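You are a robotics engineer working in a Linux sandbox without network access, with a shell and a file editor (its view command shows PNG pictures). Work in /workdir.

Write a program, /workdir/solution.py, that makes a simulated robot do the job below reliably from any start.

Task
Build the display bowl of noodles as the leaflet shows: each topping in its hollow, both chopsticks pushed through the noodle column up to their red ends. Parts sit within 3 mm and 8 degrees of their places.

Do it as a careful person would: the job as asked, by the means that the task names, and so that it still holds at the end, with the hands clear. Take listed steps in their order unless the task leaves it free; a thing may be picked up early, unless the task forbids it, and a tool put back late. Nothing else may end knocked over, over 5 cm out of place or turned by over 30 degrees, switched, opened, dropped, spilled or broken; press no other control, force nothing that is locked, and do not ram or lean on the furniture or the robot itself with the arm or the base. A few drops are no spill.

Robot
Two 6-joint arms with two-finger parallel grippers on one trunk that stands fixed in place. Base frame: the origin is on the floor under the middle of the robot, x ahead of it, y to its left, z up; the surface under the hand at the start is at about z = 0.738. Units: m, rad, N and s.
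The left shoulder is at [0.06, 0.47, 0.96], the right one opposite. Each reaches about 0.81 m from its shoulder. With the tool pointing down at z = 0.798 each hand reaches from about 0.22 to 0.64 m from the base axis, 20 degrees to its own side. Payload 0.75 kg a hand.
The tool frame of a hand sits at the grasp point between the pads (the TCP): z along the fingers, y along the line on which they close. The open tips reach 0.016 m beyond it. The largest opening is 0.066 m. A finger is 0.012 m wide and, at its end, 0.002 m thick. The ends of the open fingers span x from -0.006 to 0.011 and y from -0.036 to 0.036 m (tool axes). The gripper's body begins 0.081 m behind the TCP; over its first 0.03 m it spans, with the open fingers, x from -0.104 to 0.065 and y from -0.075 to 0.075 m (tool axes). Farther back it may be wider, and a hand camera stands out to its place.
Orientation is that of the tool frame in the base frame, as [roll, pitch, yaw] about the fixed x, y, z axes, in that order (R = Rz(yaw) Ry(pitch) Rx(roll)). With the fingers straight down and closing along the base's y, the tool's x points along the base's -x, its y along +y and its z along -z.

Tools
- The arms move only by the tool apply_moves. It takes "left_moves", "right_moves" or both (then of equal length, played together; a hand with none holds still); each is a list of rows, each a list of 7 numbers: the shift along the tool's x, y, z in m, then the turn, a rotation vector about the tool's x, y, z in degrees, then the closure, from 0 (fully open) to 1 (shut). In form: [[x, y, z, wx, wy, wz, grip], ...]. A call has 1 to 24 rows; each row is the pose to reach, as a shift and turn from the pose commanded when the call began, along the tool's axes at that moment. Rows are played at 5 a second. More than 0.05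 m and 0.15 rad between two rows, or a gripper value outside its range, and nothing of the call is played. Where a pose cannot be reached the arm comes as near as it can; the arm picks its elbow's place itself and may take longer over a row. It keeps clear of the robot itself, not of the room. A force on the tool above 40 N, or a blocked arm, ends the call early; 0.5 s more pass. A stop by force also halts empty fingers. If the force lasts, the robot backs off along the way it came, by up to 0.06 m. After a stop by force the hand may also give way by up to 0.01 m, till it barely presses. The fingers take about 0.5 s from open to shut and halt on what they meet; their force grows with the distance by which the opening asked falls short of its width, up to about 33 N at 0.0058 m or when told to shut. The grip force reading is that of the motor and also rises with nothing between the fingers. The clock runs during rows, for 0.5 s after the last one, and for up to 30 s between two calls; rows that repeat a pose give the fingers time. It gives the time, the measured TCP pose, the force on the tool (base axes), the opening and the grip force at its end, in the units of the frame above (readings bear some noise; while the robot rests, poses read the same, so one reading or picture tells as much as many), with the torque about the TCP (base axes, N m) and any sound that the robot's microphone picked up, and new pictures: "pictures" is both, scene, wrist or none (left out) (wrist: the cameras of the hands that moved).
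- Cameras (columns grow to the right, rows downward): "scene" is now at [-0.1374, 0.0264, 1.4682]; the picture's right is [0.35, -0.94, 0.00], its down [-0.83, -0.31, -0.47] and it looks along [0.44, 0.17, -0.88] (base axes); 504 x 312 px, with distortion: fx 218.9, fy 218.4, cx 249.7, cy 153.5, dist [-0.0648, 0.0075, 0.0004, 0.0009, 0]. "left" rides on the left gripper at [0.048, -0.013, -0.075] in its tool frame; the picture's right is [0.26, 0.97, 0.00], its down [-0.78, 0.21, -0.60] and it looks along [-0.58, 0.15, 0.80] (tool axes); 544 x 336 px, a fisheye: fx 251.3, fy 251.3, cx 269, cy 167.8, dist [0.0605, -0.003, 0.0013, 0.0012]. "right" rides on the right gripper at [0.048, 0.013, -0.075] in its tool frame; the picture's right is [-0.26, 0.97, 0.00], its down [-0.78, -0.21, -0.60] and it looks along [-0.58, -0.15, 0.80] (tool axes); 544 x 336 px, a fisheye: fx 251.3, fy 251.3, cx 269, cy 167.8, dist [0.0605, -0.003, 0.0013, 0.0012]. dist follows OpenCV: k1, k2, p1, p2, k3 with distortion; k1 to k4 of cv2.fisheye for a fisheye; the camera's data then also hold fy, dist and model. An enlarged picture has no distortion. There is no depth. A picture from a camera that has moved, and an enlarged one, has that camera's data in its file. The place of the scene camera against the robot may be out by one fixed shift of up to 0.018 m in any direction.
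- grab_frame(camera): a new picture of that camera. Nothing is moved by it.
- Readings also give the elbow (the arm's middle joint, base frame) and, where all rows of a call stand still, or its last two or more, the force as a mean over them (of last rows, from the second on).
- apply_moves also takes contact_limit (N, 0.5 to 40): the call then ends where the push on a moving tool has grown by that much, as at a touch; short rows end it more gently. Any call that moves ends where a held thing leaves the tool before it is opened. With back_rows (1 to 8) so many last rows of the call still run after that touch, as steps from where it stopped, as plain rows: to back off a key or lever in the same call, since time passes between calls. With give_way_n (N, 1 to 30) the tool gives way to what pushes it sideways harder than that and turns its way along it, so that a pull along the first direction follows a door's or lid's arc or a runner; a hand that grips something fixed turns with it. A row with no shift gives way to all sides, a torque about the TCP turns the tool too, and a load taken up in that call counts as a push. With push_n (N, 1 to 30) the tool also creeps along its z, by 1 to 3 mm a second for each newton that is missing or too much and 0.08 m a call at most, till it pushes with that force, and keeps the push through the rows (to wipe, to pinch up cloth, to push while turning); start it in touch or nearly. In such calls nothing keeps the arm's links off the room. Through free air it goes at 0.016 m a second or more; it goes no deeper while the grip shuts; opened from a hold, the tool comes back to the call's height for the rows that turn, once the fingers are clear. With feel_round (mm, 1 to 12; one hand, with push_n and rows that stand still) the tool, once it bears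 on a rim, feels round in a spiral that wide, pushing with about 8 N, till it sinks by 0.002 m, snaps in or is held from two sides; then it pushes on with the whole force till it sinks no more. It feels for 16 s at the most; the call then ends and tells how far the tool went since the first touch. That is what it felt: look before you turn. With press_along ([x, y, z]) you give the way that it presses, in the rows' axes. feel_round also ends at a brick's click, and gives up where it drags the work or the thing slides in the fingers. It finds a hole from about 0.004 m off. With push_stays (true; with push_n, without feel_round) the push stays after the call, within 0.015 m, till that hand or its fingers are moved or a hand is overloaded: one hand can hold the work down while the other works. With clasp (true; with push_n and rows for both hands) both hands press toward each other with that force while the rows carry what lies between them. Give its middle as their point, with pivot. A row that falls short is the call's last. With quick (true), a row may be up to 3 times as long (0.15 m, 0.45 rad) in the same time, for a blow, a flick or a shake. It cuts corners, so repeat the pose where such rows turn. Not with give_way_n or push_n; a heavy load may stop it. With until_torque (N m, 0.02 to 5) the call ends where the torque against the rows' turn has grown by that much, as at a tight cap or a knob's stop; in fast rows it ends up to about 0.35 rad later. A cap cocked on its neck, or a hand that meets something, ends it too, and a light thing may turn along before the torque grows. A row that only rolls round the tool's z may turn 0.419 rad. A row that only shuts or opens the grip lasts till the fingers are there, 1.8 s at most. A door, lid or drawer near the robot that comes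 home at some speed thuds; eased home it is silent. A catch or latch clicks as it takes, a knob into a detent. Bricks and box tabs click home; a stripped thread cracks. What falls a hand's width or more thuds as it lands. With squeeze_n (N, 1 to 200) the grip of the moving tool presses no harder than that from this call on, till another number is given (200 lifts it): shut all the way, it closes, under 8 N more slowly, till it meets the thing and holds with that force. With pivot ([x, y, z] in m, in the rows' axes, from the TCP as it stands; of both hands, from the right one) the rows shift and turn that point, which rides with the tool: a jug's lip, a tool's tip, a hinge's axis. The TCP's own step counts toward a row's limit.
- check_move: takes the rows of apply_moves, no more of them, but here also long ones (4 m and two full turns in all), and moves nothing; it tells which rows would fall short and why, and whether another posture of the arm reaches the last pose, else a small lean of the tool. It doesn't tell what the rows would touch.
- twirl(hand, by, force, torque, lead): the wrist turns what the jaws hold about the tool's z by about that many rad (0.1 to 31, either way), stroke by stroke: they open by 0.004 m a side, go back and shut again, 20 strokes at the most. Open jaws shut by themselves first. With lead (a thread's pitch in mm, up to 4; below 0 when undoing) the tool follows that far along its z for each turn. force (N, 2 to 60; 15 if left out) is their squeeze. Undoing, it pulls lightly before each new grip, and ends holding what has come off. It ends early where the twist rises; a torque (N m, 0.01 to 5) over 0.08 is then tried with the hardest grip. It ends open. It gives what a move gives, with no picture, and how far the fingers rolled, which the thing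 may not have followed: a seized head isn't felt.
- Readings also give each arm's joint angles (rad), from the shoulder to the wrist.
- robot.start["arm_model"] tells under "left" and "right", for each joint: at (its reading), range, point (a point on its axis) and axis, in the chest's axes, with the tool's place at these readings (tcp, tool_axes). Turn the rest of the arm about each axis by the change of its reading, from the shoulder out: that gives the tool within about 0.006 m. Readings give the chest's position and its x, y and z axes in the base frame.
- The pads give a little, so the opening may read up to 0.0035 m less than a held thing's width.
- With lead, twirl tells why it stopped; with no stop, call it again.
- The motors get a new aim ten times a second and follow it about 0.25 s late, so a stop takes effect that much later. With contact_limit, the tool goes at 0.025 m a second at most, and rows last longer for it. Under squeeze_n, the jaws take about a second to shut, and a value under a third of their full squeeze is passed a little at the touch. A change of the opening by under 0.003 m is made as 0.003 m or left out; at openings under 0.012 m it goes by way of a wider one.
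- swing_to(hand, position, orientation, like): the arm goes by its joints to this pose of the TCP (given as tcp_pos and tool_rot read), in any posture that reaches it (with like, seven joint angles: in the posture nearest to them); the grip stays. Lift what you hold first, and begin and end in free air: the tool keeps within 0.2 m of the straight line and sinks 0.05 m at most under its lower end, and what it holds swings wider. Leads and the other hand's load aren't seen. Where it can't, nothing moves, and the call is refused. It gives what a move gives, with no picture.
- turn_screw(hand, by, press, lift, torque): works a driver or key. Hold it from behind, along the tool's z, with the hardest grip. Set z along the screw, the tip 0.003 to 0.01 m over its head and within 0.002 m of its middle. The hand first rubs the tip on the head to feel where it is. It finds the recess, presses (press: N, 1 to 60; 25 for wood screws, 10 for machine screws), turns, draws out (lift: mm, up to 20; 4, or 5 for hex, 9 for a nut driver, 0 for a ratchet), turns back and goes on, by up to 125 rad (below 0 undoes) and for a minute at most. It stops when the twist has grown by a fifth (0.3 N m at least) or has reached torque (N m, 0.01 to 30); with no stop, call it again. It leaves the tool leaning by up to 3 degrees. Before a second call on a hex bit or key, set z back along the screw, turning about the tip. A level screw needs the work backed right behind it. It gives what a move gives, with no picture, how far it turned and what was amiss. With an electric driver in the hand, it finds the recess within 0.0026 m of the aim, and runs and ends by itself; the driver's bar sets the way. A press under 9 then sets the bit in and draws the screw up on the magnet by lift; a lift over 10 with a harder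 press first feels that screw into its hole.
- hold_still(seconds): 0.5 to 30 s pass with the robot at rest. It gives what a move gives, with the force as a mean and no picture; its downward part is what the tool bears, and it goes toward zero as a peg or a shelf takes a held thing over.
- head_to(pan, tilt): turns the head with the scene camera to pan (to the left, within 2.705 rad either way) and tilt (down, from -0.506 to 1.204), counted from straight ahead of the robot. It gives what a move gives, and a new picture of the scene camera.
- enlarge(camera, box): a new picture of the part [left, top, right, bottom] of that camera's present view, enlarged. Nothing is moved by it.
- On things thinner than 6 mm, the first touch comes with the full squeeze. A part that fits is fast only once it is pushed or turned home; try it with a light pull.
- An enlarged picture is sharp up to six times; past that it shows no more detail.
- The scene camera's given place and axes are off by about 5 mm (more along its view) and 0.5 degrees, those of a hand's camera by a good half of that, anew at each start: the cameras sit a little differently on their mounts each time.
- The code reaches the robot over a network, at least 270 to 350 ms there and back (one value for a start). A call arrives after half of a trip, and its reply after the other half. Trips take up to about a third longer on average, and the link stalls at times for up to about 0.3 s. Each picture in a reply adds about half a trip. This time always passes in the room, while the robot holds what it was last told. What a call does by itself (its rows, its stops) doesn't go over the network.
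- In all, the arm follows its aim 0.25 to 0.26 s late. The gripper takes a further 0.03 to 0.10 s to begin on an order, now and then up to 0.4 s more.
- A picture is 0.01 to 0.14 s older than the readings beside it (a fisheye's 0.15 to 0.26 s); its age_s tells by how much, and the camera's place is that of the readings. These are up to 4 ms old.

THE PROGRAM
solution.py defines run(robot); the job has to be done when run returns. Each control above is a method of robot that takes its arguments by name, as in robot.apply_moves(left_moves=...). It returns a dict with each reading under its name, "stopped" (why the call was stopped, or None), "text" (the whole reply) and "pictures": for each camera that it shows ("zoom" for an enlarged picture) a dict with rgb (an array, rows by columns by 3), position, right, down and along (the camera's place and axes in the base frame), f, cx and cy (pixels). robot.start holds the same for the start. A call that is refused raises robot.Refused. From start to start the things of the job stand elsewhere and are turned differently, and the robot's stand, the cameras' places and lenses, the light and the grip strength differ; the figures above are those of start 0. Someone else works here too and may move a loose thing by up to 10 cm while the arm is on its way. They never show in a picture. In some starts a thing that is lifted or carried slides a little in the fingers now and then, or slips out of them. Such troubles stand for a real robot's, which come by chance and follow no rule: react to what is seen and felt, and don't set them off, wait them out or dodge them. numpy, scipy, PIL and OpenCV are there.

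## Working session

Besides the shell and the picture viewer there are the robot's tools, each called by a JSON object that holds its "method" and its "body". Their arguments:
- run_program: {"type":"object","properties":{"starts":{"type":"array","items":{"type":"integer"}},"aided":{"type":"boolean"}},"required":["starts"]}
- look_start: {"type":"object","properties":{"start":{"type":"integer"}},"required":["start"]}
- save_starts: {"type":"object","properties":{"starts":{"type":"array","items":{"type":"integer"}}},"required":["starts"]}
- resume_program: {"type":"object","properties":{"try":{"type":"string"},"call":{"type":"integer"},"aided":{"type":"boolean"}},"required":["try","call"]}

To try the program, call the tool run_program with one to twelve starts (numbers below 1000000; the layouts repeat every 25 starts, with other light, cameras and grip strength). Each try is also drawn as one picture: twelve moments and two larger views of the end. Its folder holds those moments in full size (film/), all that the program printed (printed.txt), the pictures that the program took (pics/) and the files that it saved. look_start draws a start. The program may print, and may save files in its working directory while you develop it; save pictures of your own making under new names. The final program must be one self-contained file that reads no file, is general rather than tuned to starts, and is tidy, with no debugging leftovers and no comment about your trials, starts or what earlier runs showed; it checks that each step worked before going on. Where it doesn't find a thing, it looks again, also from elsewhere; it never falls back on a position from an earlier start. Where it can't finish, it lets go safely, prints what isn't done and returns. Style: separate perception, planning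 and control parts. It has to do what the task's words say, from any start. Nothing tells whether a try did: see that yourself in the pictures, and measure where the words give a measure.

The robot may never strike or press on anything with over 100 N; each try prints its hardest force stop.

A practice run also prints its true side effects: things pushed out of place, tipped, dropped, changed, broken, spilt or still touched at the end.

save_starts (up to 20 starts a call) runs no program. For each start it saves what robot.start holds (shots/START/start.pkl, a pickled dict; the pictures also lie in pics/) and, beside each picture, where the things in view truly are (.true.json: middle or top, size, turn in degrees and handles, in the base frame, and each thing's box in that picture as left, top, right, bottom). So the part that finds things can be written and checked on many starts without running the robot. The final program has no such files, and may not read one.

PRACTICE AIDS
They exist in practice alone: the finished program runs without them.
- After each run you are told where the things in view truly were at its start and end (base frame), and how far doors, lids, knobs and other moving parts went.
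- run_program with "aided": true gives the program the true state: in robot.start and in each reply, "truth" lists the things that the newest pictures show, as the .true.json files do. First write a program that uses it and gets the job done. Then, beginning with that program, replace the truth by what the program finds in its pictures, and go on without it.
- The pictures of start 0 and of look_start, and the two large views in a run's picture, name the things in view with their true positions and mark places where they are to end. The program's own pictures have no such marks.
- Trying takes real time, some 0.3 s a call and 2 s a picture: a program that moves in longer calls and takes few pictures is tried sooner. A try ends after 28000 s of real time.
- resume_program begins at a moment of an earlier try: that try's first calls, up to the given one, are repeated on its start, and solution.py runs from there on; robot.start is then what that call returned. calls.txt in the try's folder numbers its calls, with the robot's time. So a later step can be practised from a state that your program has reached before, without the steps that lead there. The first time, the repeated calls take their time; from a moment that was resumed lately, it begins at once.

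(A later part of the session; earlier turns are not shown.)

```bash
cd /workdir && cat src/00_head.py src/10_geometry.py src/15_shape.py src/20_kit.py
```

```text
"""Builds the display bowl of noodles with a two-armed robot.

The file has these parts: geometry, the kit and the robot as models, perception,
planning, control, and the job itself. All lengths are in metres and all poses are
4 x 4 matrices in the table frame: the base frame as the head camera sees it, levelled.
"""
import itertools
from contextlib import suppress
from dataclasses import dataclass, field, replace
from functools import cached_property, lru_cache

import cv2
import numpy as np
from scipy.optimize import least_squares
from scipy.spatial import ConvexHull
from scipy.spatial.transform import Rotation

MM = 0.001
DEG = np.pi / 180
UP = np.array([0.0, 0.0, 1.0])


class Trouble(Exception):
    """A step did not work out; the text says what was seen or felt."""


class Halt(Trouble):
    """The robot ended a move early."""
# ======================================================================================
# Geometry
# ======================================================================================

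def pose_of(position=(0, 0, 0), rotation=None):
    pose = np.eye(4)
    pose[:3, 3] = position
    if rotation is not None:
        pose[:3, :3] = rotation
    return pose


def turn(vector):
    """The rotation matrix of a rotation vector."""
    return cv2.Rodrigues(np.asarray(vector, float))[0]


def turn_vector(rotation):
    return Rotation.from_matrix(rotation[..., :3, :3]).as_rotvec()


def about(axis, angle):
    """Rotation matrices about the x (0), y (1) or z (2) axis, for any array of angles."""
    angle = np.asarray(angle, float)
    i, j = (axis + 1) % 3, (axis + 2) % 3
    rotation = np.zeros(angle.shape + (3, 3))
    rotation[..., axis, axis] = 1
    rotation[..., i, i] = rotation[..., j, j] = np.cos(angle)
    rotation[..., j, i] = np.sin(angle)
    rotation[..., i, j] = -np.sin(angle)
    return rotation


def flat_pose(x, y, z, yaw):
    return pose_of((x, y, z), about(2, yaw))


def yaw_of(pose):
    return np.arctan2(pose[1, 0], pose[0, 0])


def tilt_of(pose):
    return np.arccos(np.clip(pose[2, 2], -1, 1))


def wrap(angle, period=2 * np.pi):
    return (angle + period / 2) % period - period / 2


def inverse(pose):
    out = np.zeros_like(pose)
    out[..., :3, :3] = np.swapaxes(pose[..., :3, :3], -1, -2)
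    out[..., :3, 3] = -np.einsum('...ij,...j->...i', out[..., :3, :3], pose[..., :3, 3])
    out[..., 3, 3] = 1
    return out


def rigid(pose):
    """A pose rid of the stretch that rounding gives it."""
    return pose_of(pose[:3, 3], turn(turn_vector(pose)))


def moved(pose, points):
    return np.asarray(points) @ pose[:3, :3].T + pose[:3, 3]


def shifted(pose, shift):
    out = pose.copy()
    out[..., :3, 3] += shift
    return out


def step_pose(step):
    """The pose of a step given as shift and rotation vector."""
    return pose_of(step[:3], turn(step[3:]))


def step_between(start, end):
    """The step from one pose to another, along the first one's axes."""
    change = inverse(start) @ end
    return np.r_[change[:3, 3], turn_vector(change)]


def apart(first, second, radius):
    """How far two poses lie apart, for points within a radius of their origin."""
    step = step_between(first, second)
    return length(step[:3]) + radius * length(step[3:])


def blend(start, end, share):
    return start @ step_pose(step_between(start, end) * share)


def length(vectors):
    return np.linalg.norm(vectors, axis=-1)


def unit(vectors):
    return vectors / np.maximum(length(vectors), 1e-12)[..., None]


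def heading(angle):
    return np.stack([np.cos(angle), np.sin(angle), np.zeros_like(angle)], -1)


class Hull:
    """A convex solid with its face planes and its edges."""

    def __init__(self, corners):
        hull = ConvexHull(corners)
        self.corners = np.asarray(corners, float)[hull.vertices]
        planes = hull.equations
        same = np.abs(planes[:, None] - planes[None]).max(-1) < 1e-6
        face = same.argmax(1)
        self.planes = planes[np.unique(face)]
        self.edges = []
        for index, (triangle, others) in enumerate(zip(hull.simplices, hull.neighbors)):
            for corner, other in enumerate(others):
                if other > index and face[other] != face[index]:
                    a, b = hull.points[np.delete(triangle, corner)]
                    self.edges.append((a, b, planes[index, :3], planes[other, :3]))
        self.middle = self.corners.mean(0)
        self.radius = length(self.corners - self.middle).max()

    def distance(self, points):
        """Signed distance to the faces; a little short of the truth off the corners."""
        return (points @ self.planes[:, :3].T + self.planes[:, 3]).max(-1)

    def hides(self, eye, points, margin=0.0):
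        """Whether the solid, grown by the margin, lies between the eye and the points."""
        start = self.planes[:, :3] @ eye + self.planes[:, 3] - margin
        slope = (points - eye) @ self.planes[:, :3].T
        with np.errstate(divide='ignore', invalid='ignore'):
            cross = -start / slope
        enter = np.where(slope < 0, cross, 0).max(-1)
        leave = np.where(slope >= 0, cross, 1).min(-1)
        return np.maximum(enter, 0) < np.minimum(leave, 1)


def box_corners(low, high):
    return np.array(list(itertools.product(*zip(low, high))), float)


def box(low, high):
    """A box between two corners given in millimetres."""
    return Hull(box_corners(low, high) * MM)


def ring(radius, sides=16, phase=0.0):
    return radius * heading(np.arange(sides) * 2 * np.pi / sides + phase)[:, :2]


def rectangle(along, across):
    return np.array([[1, 1], [-1, 1], [-1, -1], [1, -1]]) * [along / 2, across / 2]


def outward(outline):
    """The outward normals of the sides of an anticlockwise outline."""
    side = np.roll(outline, -1, 0) - outline
    return unit(np.c_[side[:, 1], -side[:, 0]])


def grown(outline, by):
    """An outline with each side moved outward."""
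    after = outward(outline)
    before = np.roll(after, 1, 0)
    return outline + by * (before + after) / (1 + (before * after).sum(1))[:, None]


def inside_by(outline, points):
    """How far points lie inside an anticlockwise convex outline."""
    normals = outward(outline)
    return ((outline * normals).sum(1) - np.asarray(points)[..., :2] @ normals.T).min(-1)


def outline_around(points):
    """The anticlockwise convex outline of points as seen from above."""
    return points[ConvexHull(points[:, :2]).vertices, :2]


def at_height(outline, z):
    return np.c_[outline, np.full(len(outline), z)]


def loft(outline, levels):
    """A solid from an outline and (height, inset) pairs, all in millimetres."""
    return Hull(np.vstack([at_height(grown(outline, -inset), z) for z, inset in levels]) * MM)




def skin(hulls, gap):
    """Points that cover the faces of solids."""
    points = []
    for hull in hulls:
        low, high = hull.corners.min(0), hull.corners.max(0)
        grid = np.array(list(itertools.product(*map(np.linspace, low, high, ((high - low) / gap).astype(int) + 2))))
        depth = hull.distance(grid)
        points += [hull.corners, grid[(depth < 1e-6) & (depth > -0.7 * gap)]]
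        points += [np.linspace(a, b, int(length(b - a) / gap) + 2)[1:-1] for a, b, _, _ in hull.edges]
    return np.vstack(points)
class Shape:
    """What a thing looks like: convex solids, and lines that are drawn on it.

    Each mark is a chain of points in millimetres with the normal of the face it lies on.
    Edges inside the outline show only on solids with flat-shaded faces.
    """

    def __init__(self, solids, marks=(), flat=False):
        self.solids = solids
        edges = [(*edge, flat and edge[2] @ edge[3] < 0.8) for solid in solids for edge in solid.edges]
        for chain, normal in marks:
            edges += [(a * MM, b * MM, normal, normal, True) for a, b in zip(chain, chain[1:])]
        self.ends = np.array([edge[:2] for edge in edges])
        self.normals = np.array([edge[2:4] for edge in edges], float)
        self.sharp = np.array([edge[4] for edge in edges])
        self.corners = np.vstack([solid.corners for solid in solids] or [self.ends[:, 0]])
        self.middle = (self.corners.min(0) + self.corners.max(0)) / 2
        self.radius = length(self.corners - self.middle).max()

    @cached_property
    def filling(self):
        """Some points that are spread through the solids."""
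        low, high = self.corners.min(0), self.corners.max(0)
        points = np.random.default_rng(0).uniform(low, high, (3000, 3))
        return points[np.min([solid.distance(points) for solid in self.solids], 0) < -1 * MM][:60]

    @cached_property
    def skin(self):
        return skin(self.solids, 12 * MM)

    def lines(self, eye):
        """The ends of the lines that face an eye."""
        facing = np.einsum('efk,ek->ef', self.normals, eye - self.ends[:, 0]) > 0
        return self.ends[np.where(self.sharp, facing.any(1), facing[:, 0] != facing[:, 1])]


def loop(outline, z):
    """A closed mark on a level face."""
    return at_height(np.vstack([outline, outline[:1]]), z), UP


# ======================================================================================
# The kit as a model (sizes in millimetres; each part's origin is the middle of its foot)
# ======================================================================================

def sixteen_sides(radius):
    return ring(radius, 16, np.pi / 16)


def egg_outline(half_length, half_width):
    angle = np.arange(20) * np.pi / 10
    return np.c_[half_length * np.cos(angle), half_width * np.sin(angle) * (1 - 0.2 * np.cos(angle))]


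def cut_square(side, cut):
    quarter = np.array([[side / 2, side / 2 - cut], [side / 2 - cut, side / 2]])
    return np.vstack([quarter @ about(2, k * np.pi / 2)[:2, :2].T for k in range(4)])


def bevelled(outline, height, bevel, inset):
    return loft(outline, [(0, 0), (height - bevel, 0), (height, inset)])


def spiral(radius, pitch, width, z, until):
    angle = np.arange(-50, until, 12) * DEG
    middle = radius - pitch * angle / (2 * np.pi)
    return [(at_height((middle + side)[:, None] * heading(angle)[:, :2], z), UP) for side in (width / 2, -width / 2)]


def square_rod(sections):
    """A rod along x from (x, side) pairs."""
    return Hull(np.vstack([np.c_[np.full(4, x), rectangle(side, side)] for x, side in sections]) * MM)


@dataclass(eq=False)
class Kind:
    """A kind of part.

    turns: in how many equal turns about z it fills its place. looks: in how many it
    looks the same. grips: the directions across which it can be held. grip_at: where
    along x and z the fingertips take it. rest: its origin's height over the table.
    """
    name: str
    count: int
    outline: np.ndarray
    shape: Shape
    turns: int
    looks: int
    grips: tuple
    grip_at: tuple = (0.0, 8.5 * MM)
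    rest: float = 0.0

    @property
    def height(self):
        return self.shape.corners[:, 2].max()

    @property
    def radius(self):
        return length(self.outline).max() * MM

    @property
    def stands_free(self):
        """Whether it is a part that can be put down anywhere on the table."""
        return bool(self.grips) and not self.rest

    @property
    def hover(self):
        """How far above their grip the fingertips are clear of the part."""
        return max(40 * MM, self.height - self.grip_at[1] + 20 * MM)


def topping(name, count, outline, top, marks, turns, looks, grips, **more):
    return Kind(name, count, outline, Shape([bevelled(outline, *top)], marks), turns, looks, grips, **more)


def column_shape():
    """A block with a plain cap and two holes through it."""
    levels = [at_height(rectangle(36, across), z) for z, across in ((0, 23.2), (123.2, 23.2), (131, 12.1))]
    marks = [(np.c_[np.full(5, 18 * end), loop(rectangle(6.3, 6.3) + [0, z], 0)[0][:, :2]], np.array([end, 0.0, 0.0]))
             for end in (1, -1) for z in HOLE_HEIGHTS]
    marks += [(levels[1][:2] * [1, side, 1], np.array([0.0, side, 0.0])) for side in (1, -1)]
    return Shape([Hull(np.vstack(levels) * MM)], marks, flat=True)


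ALL_FLATS = tuple(np.arange(8) * np.pi / 8)
SQUARE_FLATS = (0.0, np.pi / 2)
ACROSS = (np.pi / 2,)
HOLE_HEIGHTS = (101.2, 116.1)
PALE_RINGS = ((-3.2, 10.8), (3.7, 3.7), (-10.9, -3.6), (10.7, -2.5), (-3.8, -10.6))

FISH = topping('fish cake', 2, sixteen_sides(15), (15.6, 1.1, 1.1), spiral(8.89, 4.49, 2.25, 15.6, 480),
               16, 1, ALL_FLATS)
BAMBOO = topping('bamboo shoot', 2, rectangle(40, 15), (16.6, 2.0, 1.5), [loop(rectangle(37.7, 7.7), 16.6)], 2, 2, SQUARE_FLATS)
EGG = topping('egg half', 2, egg_outline(25, 18), (17.6, 1.0, 0.9),
              [loop(egg_outline(23.9, 16.75), 17.6)] + [loop(ring(r, 32) - [4.47, 0], 17.6) for r in (11.73, 7.65)],
              1, 1, SQUARE_FLATS, grip_at=(-3.9 * MM, 9.0 * MM))
PORK = topping('pork slice', 3, sixteen_sides(25), (15.6, 1.1, 1.1),
               [loop(ring(22.37, 48), 15.6)] + spiral(19.29, 9.7, 3.0, 15.6, 560), 16, 1, ALL_FLATS)
ONION = topping('spring onion', 1, cut_square(32, 3.6), (14.6, 2.4, 1.6),
                [loop(ring(r, 12) + at, 14.7) for at in PALE_RINGS for r in (3.55, 1.9)], 4, 1, SQUARE_FLATS)
BUTTER = topping('butter cube', 1, rectangle(16, 16), (15.6, 1.6, 1.5), [], 4, 4, SQUARE_FLATS,
                 grip_at=(0.0, 9.5 * MM))
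CORN = Kind('sweetcorn', 1, sixteen_sides(21), Shape(
    [loft(sixteen_sides(21), [(0, 0), (14.55, 0)])],
    [loop(sixteen_sides(21), 14.55), loop(rectangle(17.66, 17.66), 14.55)]), 4, 4, ALL_FLATS)
MUSHROOM = Kind('mushroom', 1, sixteen_sides(18), Shape(
    [loft(sixteen_sides(18), [(0, 0), (13.5, 0), (17.1, 2.1), (20, 6)])],
    [loop(ring(1, 12) * np.tile([11.36, 2.77], 6)[:, None], 20)]), 16, 2, ALL_FLATS)
SEAWEED = Kind('seaweed sheet', 2, rectangle(42, 4), Shape(
    [bevelled(rectangle(42, 4), 68, 1.5, 0.85)], flat=True), 2, 2, ACROSS, (0.0, 34 * MM), 4 * MM)
COLUMN = Kind('noodle column', 1, rectangle(36, 24), column_shape(), 2, 2, SQUARE_FLATS, (0.0, 66 * MM))
CHOPSTICK = Kind('chopstick', 2, rectangle(200, 8) + [25, 0], Shape(
    [square_rod([(0, 8), (125, 8)]), square_rod([(0, 5.4), (-50, 5.4), (-75, 3)])], flat=True),
    1, 1, ACROSS, (42 * MM, -1.5 * MM), 22 * MM)


def leaflet_shape():
    """A board that leans back, with a bowl printed in each of its panels."""
    lean = about(1, 32 * DEG)
    bowls = [(103, 47, 50, 38), (-100, 43, 35, 35), (52, 126, 36, 28), (-50, 128, 38, 30), (-145, 129, 39, 31)]
    bowls += [(y, 219, 40, 31) for y in (156, 54, -49, -153)]
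    chains = [ring(1, 24) * [wide, high] + [y, z] for y, z, wide, high in bowls] + [rectangle(425, 303) + [0, 151]]
    marks = [(np.roll(loop(chain, 0)[0], 1, 1) @ lean.T, -lean[:, 0]) for chain in chains]
    board = box_corners((1, -212, 0), (5, 212, 303)) @ lean.T
    return Shape([Hull(np.vstack([board, board * [1, 1, 0]]) * MM)], marks)


def fixture(name, along, across, shape, looks):
    return Kind(name, 1, rectangle(along, across), shape, looks, looks, ())


RACK = fixture('seaweed rack', 150, 40, Shape([box((-75, -20, 0), (75, 20, 16.5))], flat=True), 2)
REST = fixture('chopstick rest', 145, 90, Shape(
    [box((-72, -45, 0), (73, 45, 4)), box((-47, -45, 4), (-37, 45, 18)), box((63, -45, 4), (73, 45, 18))], flat=True), 1)
LEAFLET = fixture('leaflet', 10, 425, leaflet_shape(), 1)

TOPPINGS = (FISH, BAMBOO, EGG, PORK, CORN, ONION, MUSHROOM, BUTTER)
KINDS = TOPPINGS + (SEAWEED, COLUMN, CHOPSTICK)

HOLDERS = {RACK: (SEAWEED, [flat_pose(x * MM, 0, SEAWEED.rest, 0) for x in (-40, 40)]),
           REST: (CHOPSTICK, [flat_pose(-62 * MM, y * MM, CHOPSTICK.rest, 0) for y in (-25, 25)])}

BOWL_RADIUS = 135 * MM
NOODLE_RADIUS = 119 * MM
RIM_HEIGHT = 13.7 * MM
SURFACE_HEIGHT = 71.3 * MM


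@dataclass(eq=False)
class Seat:
    """A place for a part in the bowl, or in the part that is its host.

    The mouth is the part's pose as it enters, and the way is where it comes from.
    The bowl's origin is the middle of the noodles' surface.
    """
    kind: Kind
    mouth: np.ndarray
    depth: float
    play: float
    host: object = None
    way: np.ndarray = field(default_factory=UP.copy)

    def at(self, depth):
        return self.mouth @ pose_of(-depth * self.way)

    def depth_of(self, pose):
        return -(inverse(self.mouth) @ pose)[:3, 3] @ self.way

    @property
    def home(self):
        return self.at(self.depth)

    def turn_of(self, pose):
        """The nearest of the equal turns in which a part fills the seat, from its pose about its home."""
        return flat_pose(0, 0, 0, yaw_of(pose) - wrap(yaw_of(pose), 2 * np.pi / self.kind.turns))

    @property
    def rocking(self):
        """How far the part can lean in its place."""
        return 0.6 * DEG if self.kind in TOPPINGS else 2.4 * self.play * MM / self.depth

    @property
    def lead(self):
        """The point of the part that enters first."""
        return self.way * (self.kind.shape.corners @ self.way).min()

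    def holds(self, pose):
        """Whether a part at a pose about its home is all the way in."""
        return length(pose[:2, 3]) < (self.play + 1.2) * MM and pose[2, 3] < 1.4 * MM and tilt_of(pose) < self.rocking + 3 * DEG

    @property
    def outline(self):
        return moved(self.mouth, at_height(grown(self.kind.outline, self.play), 0) * MM)[:, :2] / MM


def leaning(kind, tilt):
    """The pose of a part that is tilted by a rotation vector and still stands on the floor."""
    return pose_of(-UP * (kind.shape.corners @ turn(tilt)[2]).min(), turn(tilt))


def lying(kind, tilt):
    """The same with the part's middle over the origin."""
    pose = leaning(kind, tilt)
    return shifted(pose, -moved(pose, kind.shape.middle) * [1, 1, 0])


def hollow(kind, x, y, yaw, depth=5.0, play=0.5):
    return Seat(kind, flat_pose(x * MM, y * MM, 0, yaw * DEG), depth * MM, play)


HOLLOWS = [
    hollow(FISH, -26.15, -28.27, 6.2, play=0.6), hollow(FISH, 20.0, -30.3, 6.2, play=0.6),
    hollow(BAMBOO, -22.1, 58.2, 90), hollow(BAMBOO, 8.0, 58.2, 90),
    hollow(EGG, 49.45, -70.97, 124.9), hollow(EGG, 80.55, -31.15, 159.1),
    hollow(PORK, -87.15, 5.96, 176.0, play=0.93), hollow(PORK, -67.0, -56.22, -140.0, play=0.93),
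    hollow(PORK, -9.35, -86.94, -96.1, play=0.93),
    hollow(CORN, 85.55, 25.91, 16.85, play=0.84), hollow(ONION, 52.3, 62.3, 50),
    hollow(MUSHROOM, -65.4, 61.02, 5.3, play=0.7),
    hollow(SEAWEED, 27.6, 96.6, -16.1, depth=19.3), hollow(SEAWEED, -27.6, 96.6, 16.1, depth=19.3),
    hollow(COLUMN, -0.05, 7.9, 0, depth=19.3, play=0.65)]
CORN_HOLLOW, SOCKET = (next(each for each in HOLLOWS if each.kind is kind) for kind in (CORN, COLUMN))
SEATS = HOLLOWS + [Seat(BUTTER, pose_of(UP * CORN.height), 5 * MM, 0.8, CORN_HOLLOW)] + [
    Seat(CHOPSTICK, pose_of(np.array([93, 0, z]) * MM), 75 * MM, 0.5, SOCKET, np.array([1.0, 0, 0])) for z in HOLE_HEIGHTS]
BOWL = Shape([], [loop(each.outline, 0) for each in HOLLOWS])
RIM = Shape([], [loop(ring(radius, 48), z) for radius, z in ((135, 13.7), (120, 0))])
BOWL_PROFILE = np.array([(66, 0), (98, 20), (120, 46), (131, 71.3)])


def bowl_solids():
    """The bowl up to the noodles' surface, and its rim in pieces."""
    foot, top = -SURFACE_HEIGHT / MM, RIM_HEIGHT / MM
    solids = [Hull(np.vstack([at_height(ring(radius, 32), foot + z) for radius, z in BOWL_PROFILE]) * MM)]
    wall = [ring(radius, 24) for radius in (121, 132, 128, 136)]
    for k in range(24):
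        solids.append(Hull(np.vstack([at_height(each[[k - 1, k]], z) for each, z in zip(wall, (0, 0, top, top))]) * MM))
    return solids


BOWL_SOLIDS = bowl_solids()

STEPS = ((FISH, BAMBOO), (EGG, PORK), (CORN, ONION, MUSHROOM), (BUTTER,), (SEAWEED,), (COLUMN,), (CHOPSTICK,))
```

```bash
cd /workdir && cat src/26_hand.py src/28_scene.py src/32_edges.py src/37_fallen.py
```

```text
FULL_OPENING = 66 * MM
PAD = np.array([0.0, 0.0, 14.5 * MM])
FINGER_SECTIONS = ((16, -5, 5, 0, 0.7), (-14, -16.3, 10.6, 3.3, 15.4), (-56, -29, 25, 8, 29), (-81, -29, 25, 8, 29))


def finger(sign, opening, sections=FINGER_SECTIONS):
    """A finger in the tool frame, from its sections: z, the span of x, and the span of y."""
    return Hull(np.array([[x, sign * (y + opening / MM / 2), z] for z, *xs, inner, outer in sections
                          for x in xs for y in (inner, outer)]) * MM)


def fingers(opening):
    return [finger(sign, opening, FINGER_SECTIONS[k:k + n]) for sign in (1, -1) for k, n in ((0, 2), (1, 3))]


def hand_body(side):
    """The gripper's body, its camera, its bracket and the wrist, in the tool frame."""
    low, high = sorted((-2 * MIRROR[side], 28 * MIRROR[side]))
    return [box((-42, -77, -118), (34, 77, -79)), box((28, low, -104), (64, high, -74)),
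            box((-120, -26, -148), (-30, 26, -100)), box((-34, -34, -240), (34, 34, -116))]


DECK_EDGE = np.array([0.17, 0.831])
SHOULDER_FOOT = np.array([0.101, 0.888])
GUARD_BALLS = np.array([[0, y * sign, z, radius] for sign in (1, -1) for y, z, radius in (
    (30, -5, 26.5), (30, -48, 43), (21, -90, 63), (0, -150, 50), (0, -200, 60))]) * MM


def body_gaps(side, tools):
    """How far the balls by which the robot guards a hand lie beyond and above its deck and its shoulder's foot."""
    middles = GUARD_BALLS[:, :3] @ np.swapaxes(tools[..., :3, :3], -1, -2) + tools[..., None, :3, 3]
    around = np.stack([length(middles[..., :2] - SHOULDER[side][:2]), middles[..., 2]], -1)
    return np.stack([middles[..., ::2] - DECK_EDGE, around - SHOULDER_FOOT], -3)


def body_room(side, tools):
    """How far a hand is from the robot's body, at tool poses as the robot reads them."""
    return (length(np.maximum(body_gaps(side, tools), 0)) - GUARD_BALLS[:, 3]).min((-1, -2))


def body_lift(side, tools, room):
    """How far a hand has to rise to have some room from the robot's body."""
    beyond, above = np.moveaxis(body_gaps(side, tools), -1, 0)
    lacking = (GUARD_BALLS[:, 3] + room) ** 2 - np.maximum(beyond, 0) ** 2
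    return np.where(lacking > 0, np.sqrt(np.abs(lacking)) - above, -np.inf).max((-1, -2))
# ======================================================================================
# The scene as a model
# ======================================================================================

@dataclass(eq=False)
class Thing:
    kind: Kind
    pose: np.ndarray

    @property
    def solids(self):
        return [(solid, self.pose) for solid in self.kind.shape.solids]

    @property
    def middle(self):
        return moved(self.pose, self.kind.shape.middle)

    @property
    def corners(self):
        return moved(self.pose, self.kind.shape.corners)

    def distance(self, spots):
        """How far spots lie from the thing, as seen from above."""
        outline, spots = outline_around(self.corners), np.asarray(spots)[..., :2]
        sides, offsets = np.roll(outline, -1, 0) - outline, spots[..., None, :] - outline
        shares = np.clip((offsets * sides).sum(-1) / ((sides ** 2).sum(-1) + 1e-12), 0, 1)
        return length(offsets - shares[..., None] * sides).min(-1) * (inside_by(outline, spots) < 0)


@dataclass
class Scene:
    """What is known of the table: its height, outline and colour, and what stands on it."""
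    table: float
    bowl: np.ndarray
    top: np.ndarray = None
    tone: np.ndarray = None
    unseen: np.ndarray = None
    loose: list = field(default_factory=list)
    seated: dict = field(default_factory=dict)
    mistaken: list = field(default_factory=list)
    cleared: list = field(default_factory=list)
    mishaps: list = field(default_factory=list)
    bowl_way: list = field(default_factory=list)

    def in_bowl(self):
        return [Thing(seat.kind, self.bowl @ pose) for seat, pose in self.seated.items()]

    def open_seats(self, kinds=KINDS):
        return [seat for seat in SEATS if seat.kind in kinds and seat not in self.seated]

    def strays(self):
        """The parts that lie in the bowl but not in their places."""
        return [thing for thing in self.loose if length((thing.middle - self.bowl[:3, 3])[:2]) < BOWL_RADIUS
                and thing.middle[2] > self.bowl[2, 3] - 3 * MM]

    def move_bowl(self, pose):
        pose = flat_pose(*pose[:2, 3], self.bowl[2, 3], yaw_of(pose))
        for thing in self.strays():
            thing.pose = pose @ inverse(self.bowl) @ thing.pose
        self.bowl = pose

    def host_of(self, seat):
        """The pose of what holds a seat, turned as the leaflet has it."""
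        if seat.host is None:
            return self.bowl
        pose = self.seated.get(seat.host, seat.host.home)
        return self.bowl @ pose @ inverse(seat.host.turn_of(inverse(seat.host.home) @ pose))

    def solids(self, without=(), bowl=True):
        things = [thing for thing in self.loose if thing not in without] + self.in_bowl() * bowl
        return [(solid, self.bowl) for solid in BOWL_SOLIDS * bowl] + [each for thing in things for each in thing.solids]

    def cover(self, view, more=()):
        """A test of which points of the bowl's surface a view does not show."""
        solids = self.solids(bowl=False) + [each for thing in self.in_bowl() + list(more) for each in thing.solids]
        hidden = in_the_way(solids, self.bowl[:3, 3], BOWL_RADIUS)
        return lambda _, points: hidden(view, points) | view.blocked(points)

    def screen(self, thing, reach=10 * MM):
        """A test of which points of a thing the other things hide from a view."""
        return in_the_way(self.solids([thing]), thing.middle, thing.kind.shape.radius + reach)

    def missing(self, kind):
        """How many things of a kind are neither in the bowl nor known to be on the table."""
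        return kind.count - sum(each.kind is kind for each in itertools.chain(self.loose, self.seated))


def in_the_way(solids, middle, radius):
    """A test of which points within a radius of a middle are hidden from a view by solids."""
    middles = np.reshape([moved(pose, solid.middle) for solid, pose in solids], (-1, 3))
    spans = radius + np.array([solid.radius for solid, _ in solids])

    def hidden(view, points):
        way, offsets = unit(middle - view.eye), middles - view.eye
        mask = np.zeros(points.shape[:-1], bool)
        for index in np.flatnonzero((length(np.cross(offsets, way)) < spans) & ((middles - middle) @ way < spans)):
            solid, back = solids[index][0], inverse(solids[index][1])
            mask |= solid.hides(moved(back, view.eye), moved(back, points), 0.5 * MM)
        return mask

    return hidden
# ======================================================================================
# Perception: fitting a known shape to the edges in pictures
# ======================================================================================

@dataclass
class Fit:
    """A pose, how well the picture bears it out, and its covariance."""
    pose: np.ndarray
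    support: float
    spread: np.ndarray = None

    def unless(self, rival):
        """This fit, unless a rival is clearly better."""
        return rival if rival.support > self.support + 0.05 else self


def shown_points(view, shape, pose, count=220, hidden=None):
    """Points on the lines of a shape that a view shows, with the lines' directions."""
    eye = moved(inverse(pose), view.eye)
    lines = shape.lines(eye)
    sizes = length(lines[:, 1] - lines[:, 0])
    ends = np.cumsum(sizes)
    for crowd in (3, 30):
        run = (np.arange(count * crowd) + 0.5) * ends[-1] / (count * crowd)
        line = np.searchsorted(ends, run)
        along = unit(lines[line, 1] - lines[line, 0])
        points = lines[line, 1] - along * (ends[line] - run)[:, None]
        placed = moved(pose, points)
        keep = view.framed(view.project(placed), 4) & ~view.blocked(placed)
        for solid in shape.solids:
            keep &= ~solid.hides(eye, points, -0.3 * MM)
        if hidden is not None:
            keep &= ~hidden(view, placed)
        if keep.sum() >= count:
            break
    chosen = np.flatnonzero(keep)[::max(1, keep.sum() // count)]
    return points[chosen], along[chosen]


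def across_lines(view, pose, points, along):
    """The pixels of points on lines, and the directions across those lines."""
    pixels = view.project(moved(pose, points))
    way = unit(view.project(moved(pose, points + 0.1 * MM * along)) - pixels)
    return pixels, np.c_[-way[:, 1], way[:, 0]]


def edge_peaks(view, pixels, across, reach):
    """The offsets and the strengths, from 0 to 1, of the edges across each pixel."""
    stride = max(1.0, reach / 12)
    steps = np.arange(-np.ceil(reach / stride) - 2, np.ceil(reach / stride) + 3) * stride
    sideways = np.c_[across[:, 1], -across[:, 0]]
    line = pixels[:, None] + across[:, None] * steps[:, None]
    sigma = round(0.8 * stride, 1)
    colours = np.mean([view.colours(line + sideways[:, None] * s * stride, sigma) for s in (-3, -1.5, 0, 1.5, 3)], 0)
    slope = length(colours[:, 2:] - colours[:, :-2])
    before, middle, after = slope[:, :-2], slope[:, 1:-1], slope[:, 2:]
    peak = (middle > before) & (middle >= after)
    offsets = steps[2:-2] + stride * peak * 0.5 * (after - before) / np.maximum(2 * middle - before - after, 1e-6)
    faint = 4.0 + 2.5 * np.percentile(slope, 30)
    rival = 0.35 * middle.max(1, keepdims=True)
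    return offsets, peak * middle ** 2 / (middle ** 2 + faint ** 2 + rival ** 2)


def fit_edges(views, shape, pose, leeway, reach=1.5 * MM, hidden=None, pivot=np.eye(4)):
    """Moves a shape onto the edges near it.

    The leeway is how far it may move, along and about the axes of a pivot in its own frame.
    """
    def stepped(step):
        return pivot @ step_pose(step) @ inverse(pivot)

    prior, nudges = pose, [stepped(step) for step in np.eye(6) * 1e-5]
    stiffness = np.diag(1 / np.square(leeway))
    for stage in (1.0, 0.5, 0.25, 0.0):
        sights = []
        for view in views:
            points, along = shown_points(view, shape, pose, hidden=hidden)
            if len(points) < 12:
                continue
            size = view.pixel_size(moved(pose, points.mean(0)))
            width = max(stage * reach / size, 4.0)
            pixels, across = across_lines(view, pose, points, along)
            sights.append((view, points, pixels, across, width, *edge_peaks(view, pixels, across, width)))
        if not sights:
            return Fit(pose, 0.0, np.diag(np.square(leeway)))
        for narrow in (0.6, 0.45, 0.35, 0.3, 0.25):
            normal, pull = stiffness.copy(), -stiffness @ step_between(prior @ pivot, pose @ pivot)
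            for view, points, pixels, across, width, offsets, strengths in sights:
                now, *nudged = (((view.project(moved(p, points)) - pixels) * across).sum(1)
                                for p in [pose] + [pose @ nudge for nudge in nudges])
                slopes = (np.array(nudged) - now).T / 1e-5
                miss = offsets - now[:, None]
                likely = strengths * np.exp(-0.5 * (miss / (narrow * width)) ** 2)
                share = likely / (likely.sum(1, keepdims=True) + 0.25)
                trust = 0.1 / (narrow * width) ** 2
                normal += trust * (slopes.T * share.sum(1)) @ slopes
                pull += trust * slopes.T @ (share * miss).sum(1)
            pose = pose @ stepped(np.linalg.solve(normal, pull))
    support = np.mean([agreement(view, shape, pose, hidden) for view, *_ in sights])
    return Fit(rigid(pose), support, np.linalg.inv(normal))


def edge_scores(view, shape, pose, shifts, blur, hidden=None):
    """How well, up to 1, a shape's lines run along the edges of a view at each of many shifts.

    Lines that run in a rare direction count for more.
    """
    points, along = shown_points(view, shape, pose, 110 if shape.radius < 50 * MM else 220, hidden)
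    if len(points) < 12:
        return np.zeros(len(shifts))
    _, (x, y) = np.moveaxis(across_lines(view, pose, points, along), -1, 1)
    sigma = 1.4 ** max(0, round(np.log(blur / view.pixel_size(pose[:3, 3])) / np.log(1.4)))
    pixels = view.project(moved(pose, points) + shifts[:, None]).astype(np.float32)
    edges = cv2.remap(view.edge_field(sigma), pixels, None, cv2.INTER_LINEAR)
    weight = ((np.outer(x, x) + np.outer(y, y)) ** 16).sum(1) ** -0.6
    return (edges[..., 0] @ (weight * (x * x - y * y)) + edges[..., 1] @ (weight * 2 * x * y)) / weight.sum()


def agreement(view, shape, pose, hidden=None):
    return float(edge_scores(view, shape, pose, np.zeros((1, 3)), 0.25 * MM, hidden)[0])


def shift_grid(reach, step, axes):
    """Shifts within a reach along some axes."""
    run = np.arange(-round(reach / step), round(reach / step) + 1) * step
    grid = np.array(list(itertools.product(run, repeat=len(axes))))
    return grid[length(grid) <= reach * 1.01] @ np.asarray(axes)


def search_edges(views, shape, poses, shifts, blur, leeway, hidden=None, keep=3, pivot=np.eye(4)):
    """Tries poses at many shifts, fits the most promising ones and gives the best fit."""
    scores = np.array([sum(edge_scores(view, shape, pose, shifts, blur, hidden) for view in views) for pose in poses])
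    fits = []
    for index in np.argsort(-scores.max(1))[:keep]:
        start = shifted(poses[index], shifts[scores[index].argmax()])
        fits.append(fit_edges(views, shape, start, leeway, 3 * blur, hidden, pivot))
    return max(fits, key=lambda fit: fit.support)
# ======================================================================================
# Perception: parts that have fallen, and may lie in any way
# ======================================================================================

def resting_poses(kind, step):
    """The poses in which a kind may lie on one of its faces at the origin, with its ends moved by a step."""
    sides = [heading(angle) * np.pi / 2 for angle in np.arange(0, 2 * np.pi / kind.turns - 0.01, np.pi / 2)]
    tilts = [np.zeros(3)] + sides * (kind is not CHOPSTICK) + [heading(0) * np.pi] * (kind in TOPPINGS)
    poses = []
    for face in (lying(kind, tilt) for tilt in tilts):
        period = 2 * np.pi / (kind.turns if abs(face[2, 2]) > 0.5 else 1)
        count = max(1, round(period * length(moved(face, kind.shape.corners)[:, :2]).max() / step))
        poses += [flat_pose(0, 0, 0, k * period / count) @ face for k in range(count)]
    return poses


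class Spotter(Finder):
    """Spots where a missing part may lie: where something shows that nothing known accounts for."""

    def __init__(self, chart, scene, noodles, from_near):
        super().__init__(chart, scene, from_near)
        eye = chart.view.eye
        surface = eye + (chart.points - eye) * (eye[2] - scene.bowl[2, 3]) / (eye[2] - scene.table)
        in_bowl = length(surface - scene.bowl[:3, 3]) < NOODLE_RADIUS
        self.floor = np.where(in_bowl, scene.bowl[2, 3] + 4 * MM, scene.table)
        bowl = [(solid, scene.bowl) for solid in BOWL_SOLIDS]
        in_bowl &= chart.valid & ~chart.shadow(bowl[1:], 2) & (not from_near)
        self.known = chart.shadow(scene.solids(bowl=False), 2) & ~chart.shadow(bowl, 2) & chart.valid
        self.known |= chart.shadow([each for thing in scene.in_bowl() + scene.strays() for each in thing.solids], 2) & in_bowl
        self.strange = (self.filled | in_bowl & noodles.covered(chart.view, scene.bowl, surface)) & ~self.known
        self.empty = (self.shown | in_bowl) & ~self.known & ~self.strange

    def signs_of(self, kind):
        """For each cell, how much it speaks for a kind lying there, from -1 to 1."""
        tone = tone_of(150 * cv2.GaussianBlur(self.colours, (0, 0), 2.0)) - tone_of(np.full(3, 150)) + self.scene.tone
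        alike = tone_likeness(kind, tone)
        twins = self.chart.shadow([each for thing in self.scene.loose + self.scene.in_bowl() + self.scene.cleared
                                   if thing.kind is kind for each in thing.solids], 3)
        return (self.strange * (0.7 + 0.3 * alike) + self.known * 0.6 * alike) * ~(twins | self.behind) - self.empty

    def suspect(self, kind):
        """How likely the likeliest place of a kind is, and the thing as it would lie there."""
        signs, eye = self.signs_of(kind), self.chart.view.eye
        chosen = cv2.blur(signs, (5, 5))[::3, ::3] > 0.25
        spots, floors = self.chart.points[::3, ::3][chosen], self.floor[::3, ::3][chosen]
        found = [(0.0, None)]
        for pose in resting_poses(kind, 6 * MM) if len(spots) else []:
            filling = moved(pose, kind.shape.filling)
            middle = filling.mean(0)
            around = at_height(grown(outline_around(moved(pose, kind.shape.corners)), 9 * MM), middle[2])
            shifts = eye + (spots - eye) * ((eye[2] - floors - middle[2]) / (eye[2] - self.scene.table))[:, None] - middle
            inner, outer = (signs.ravel()[self.cells(points, shifts)] for points in (filling, around))
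            scores = inner.mean(1) - 0.7 * np.maximum(outer, 0).mean(1)
            found.append((scores.max(), Thing(kind, shifted(pose, shifts[scores.argmax()]))))
        return max(found, key=lambda pair: pair[0])
```

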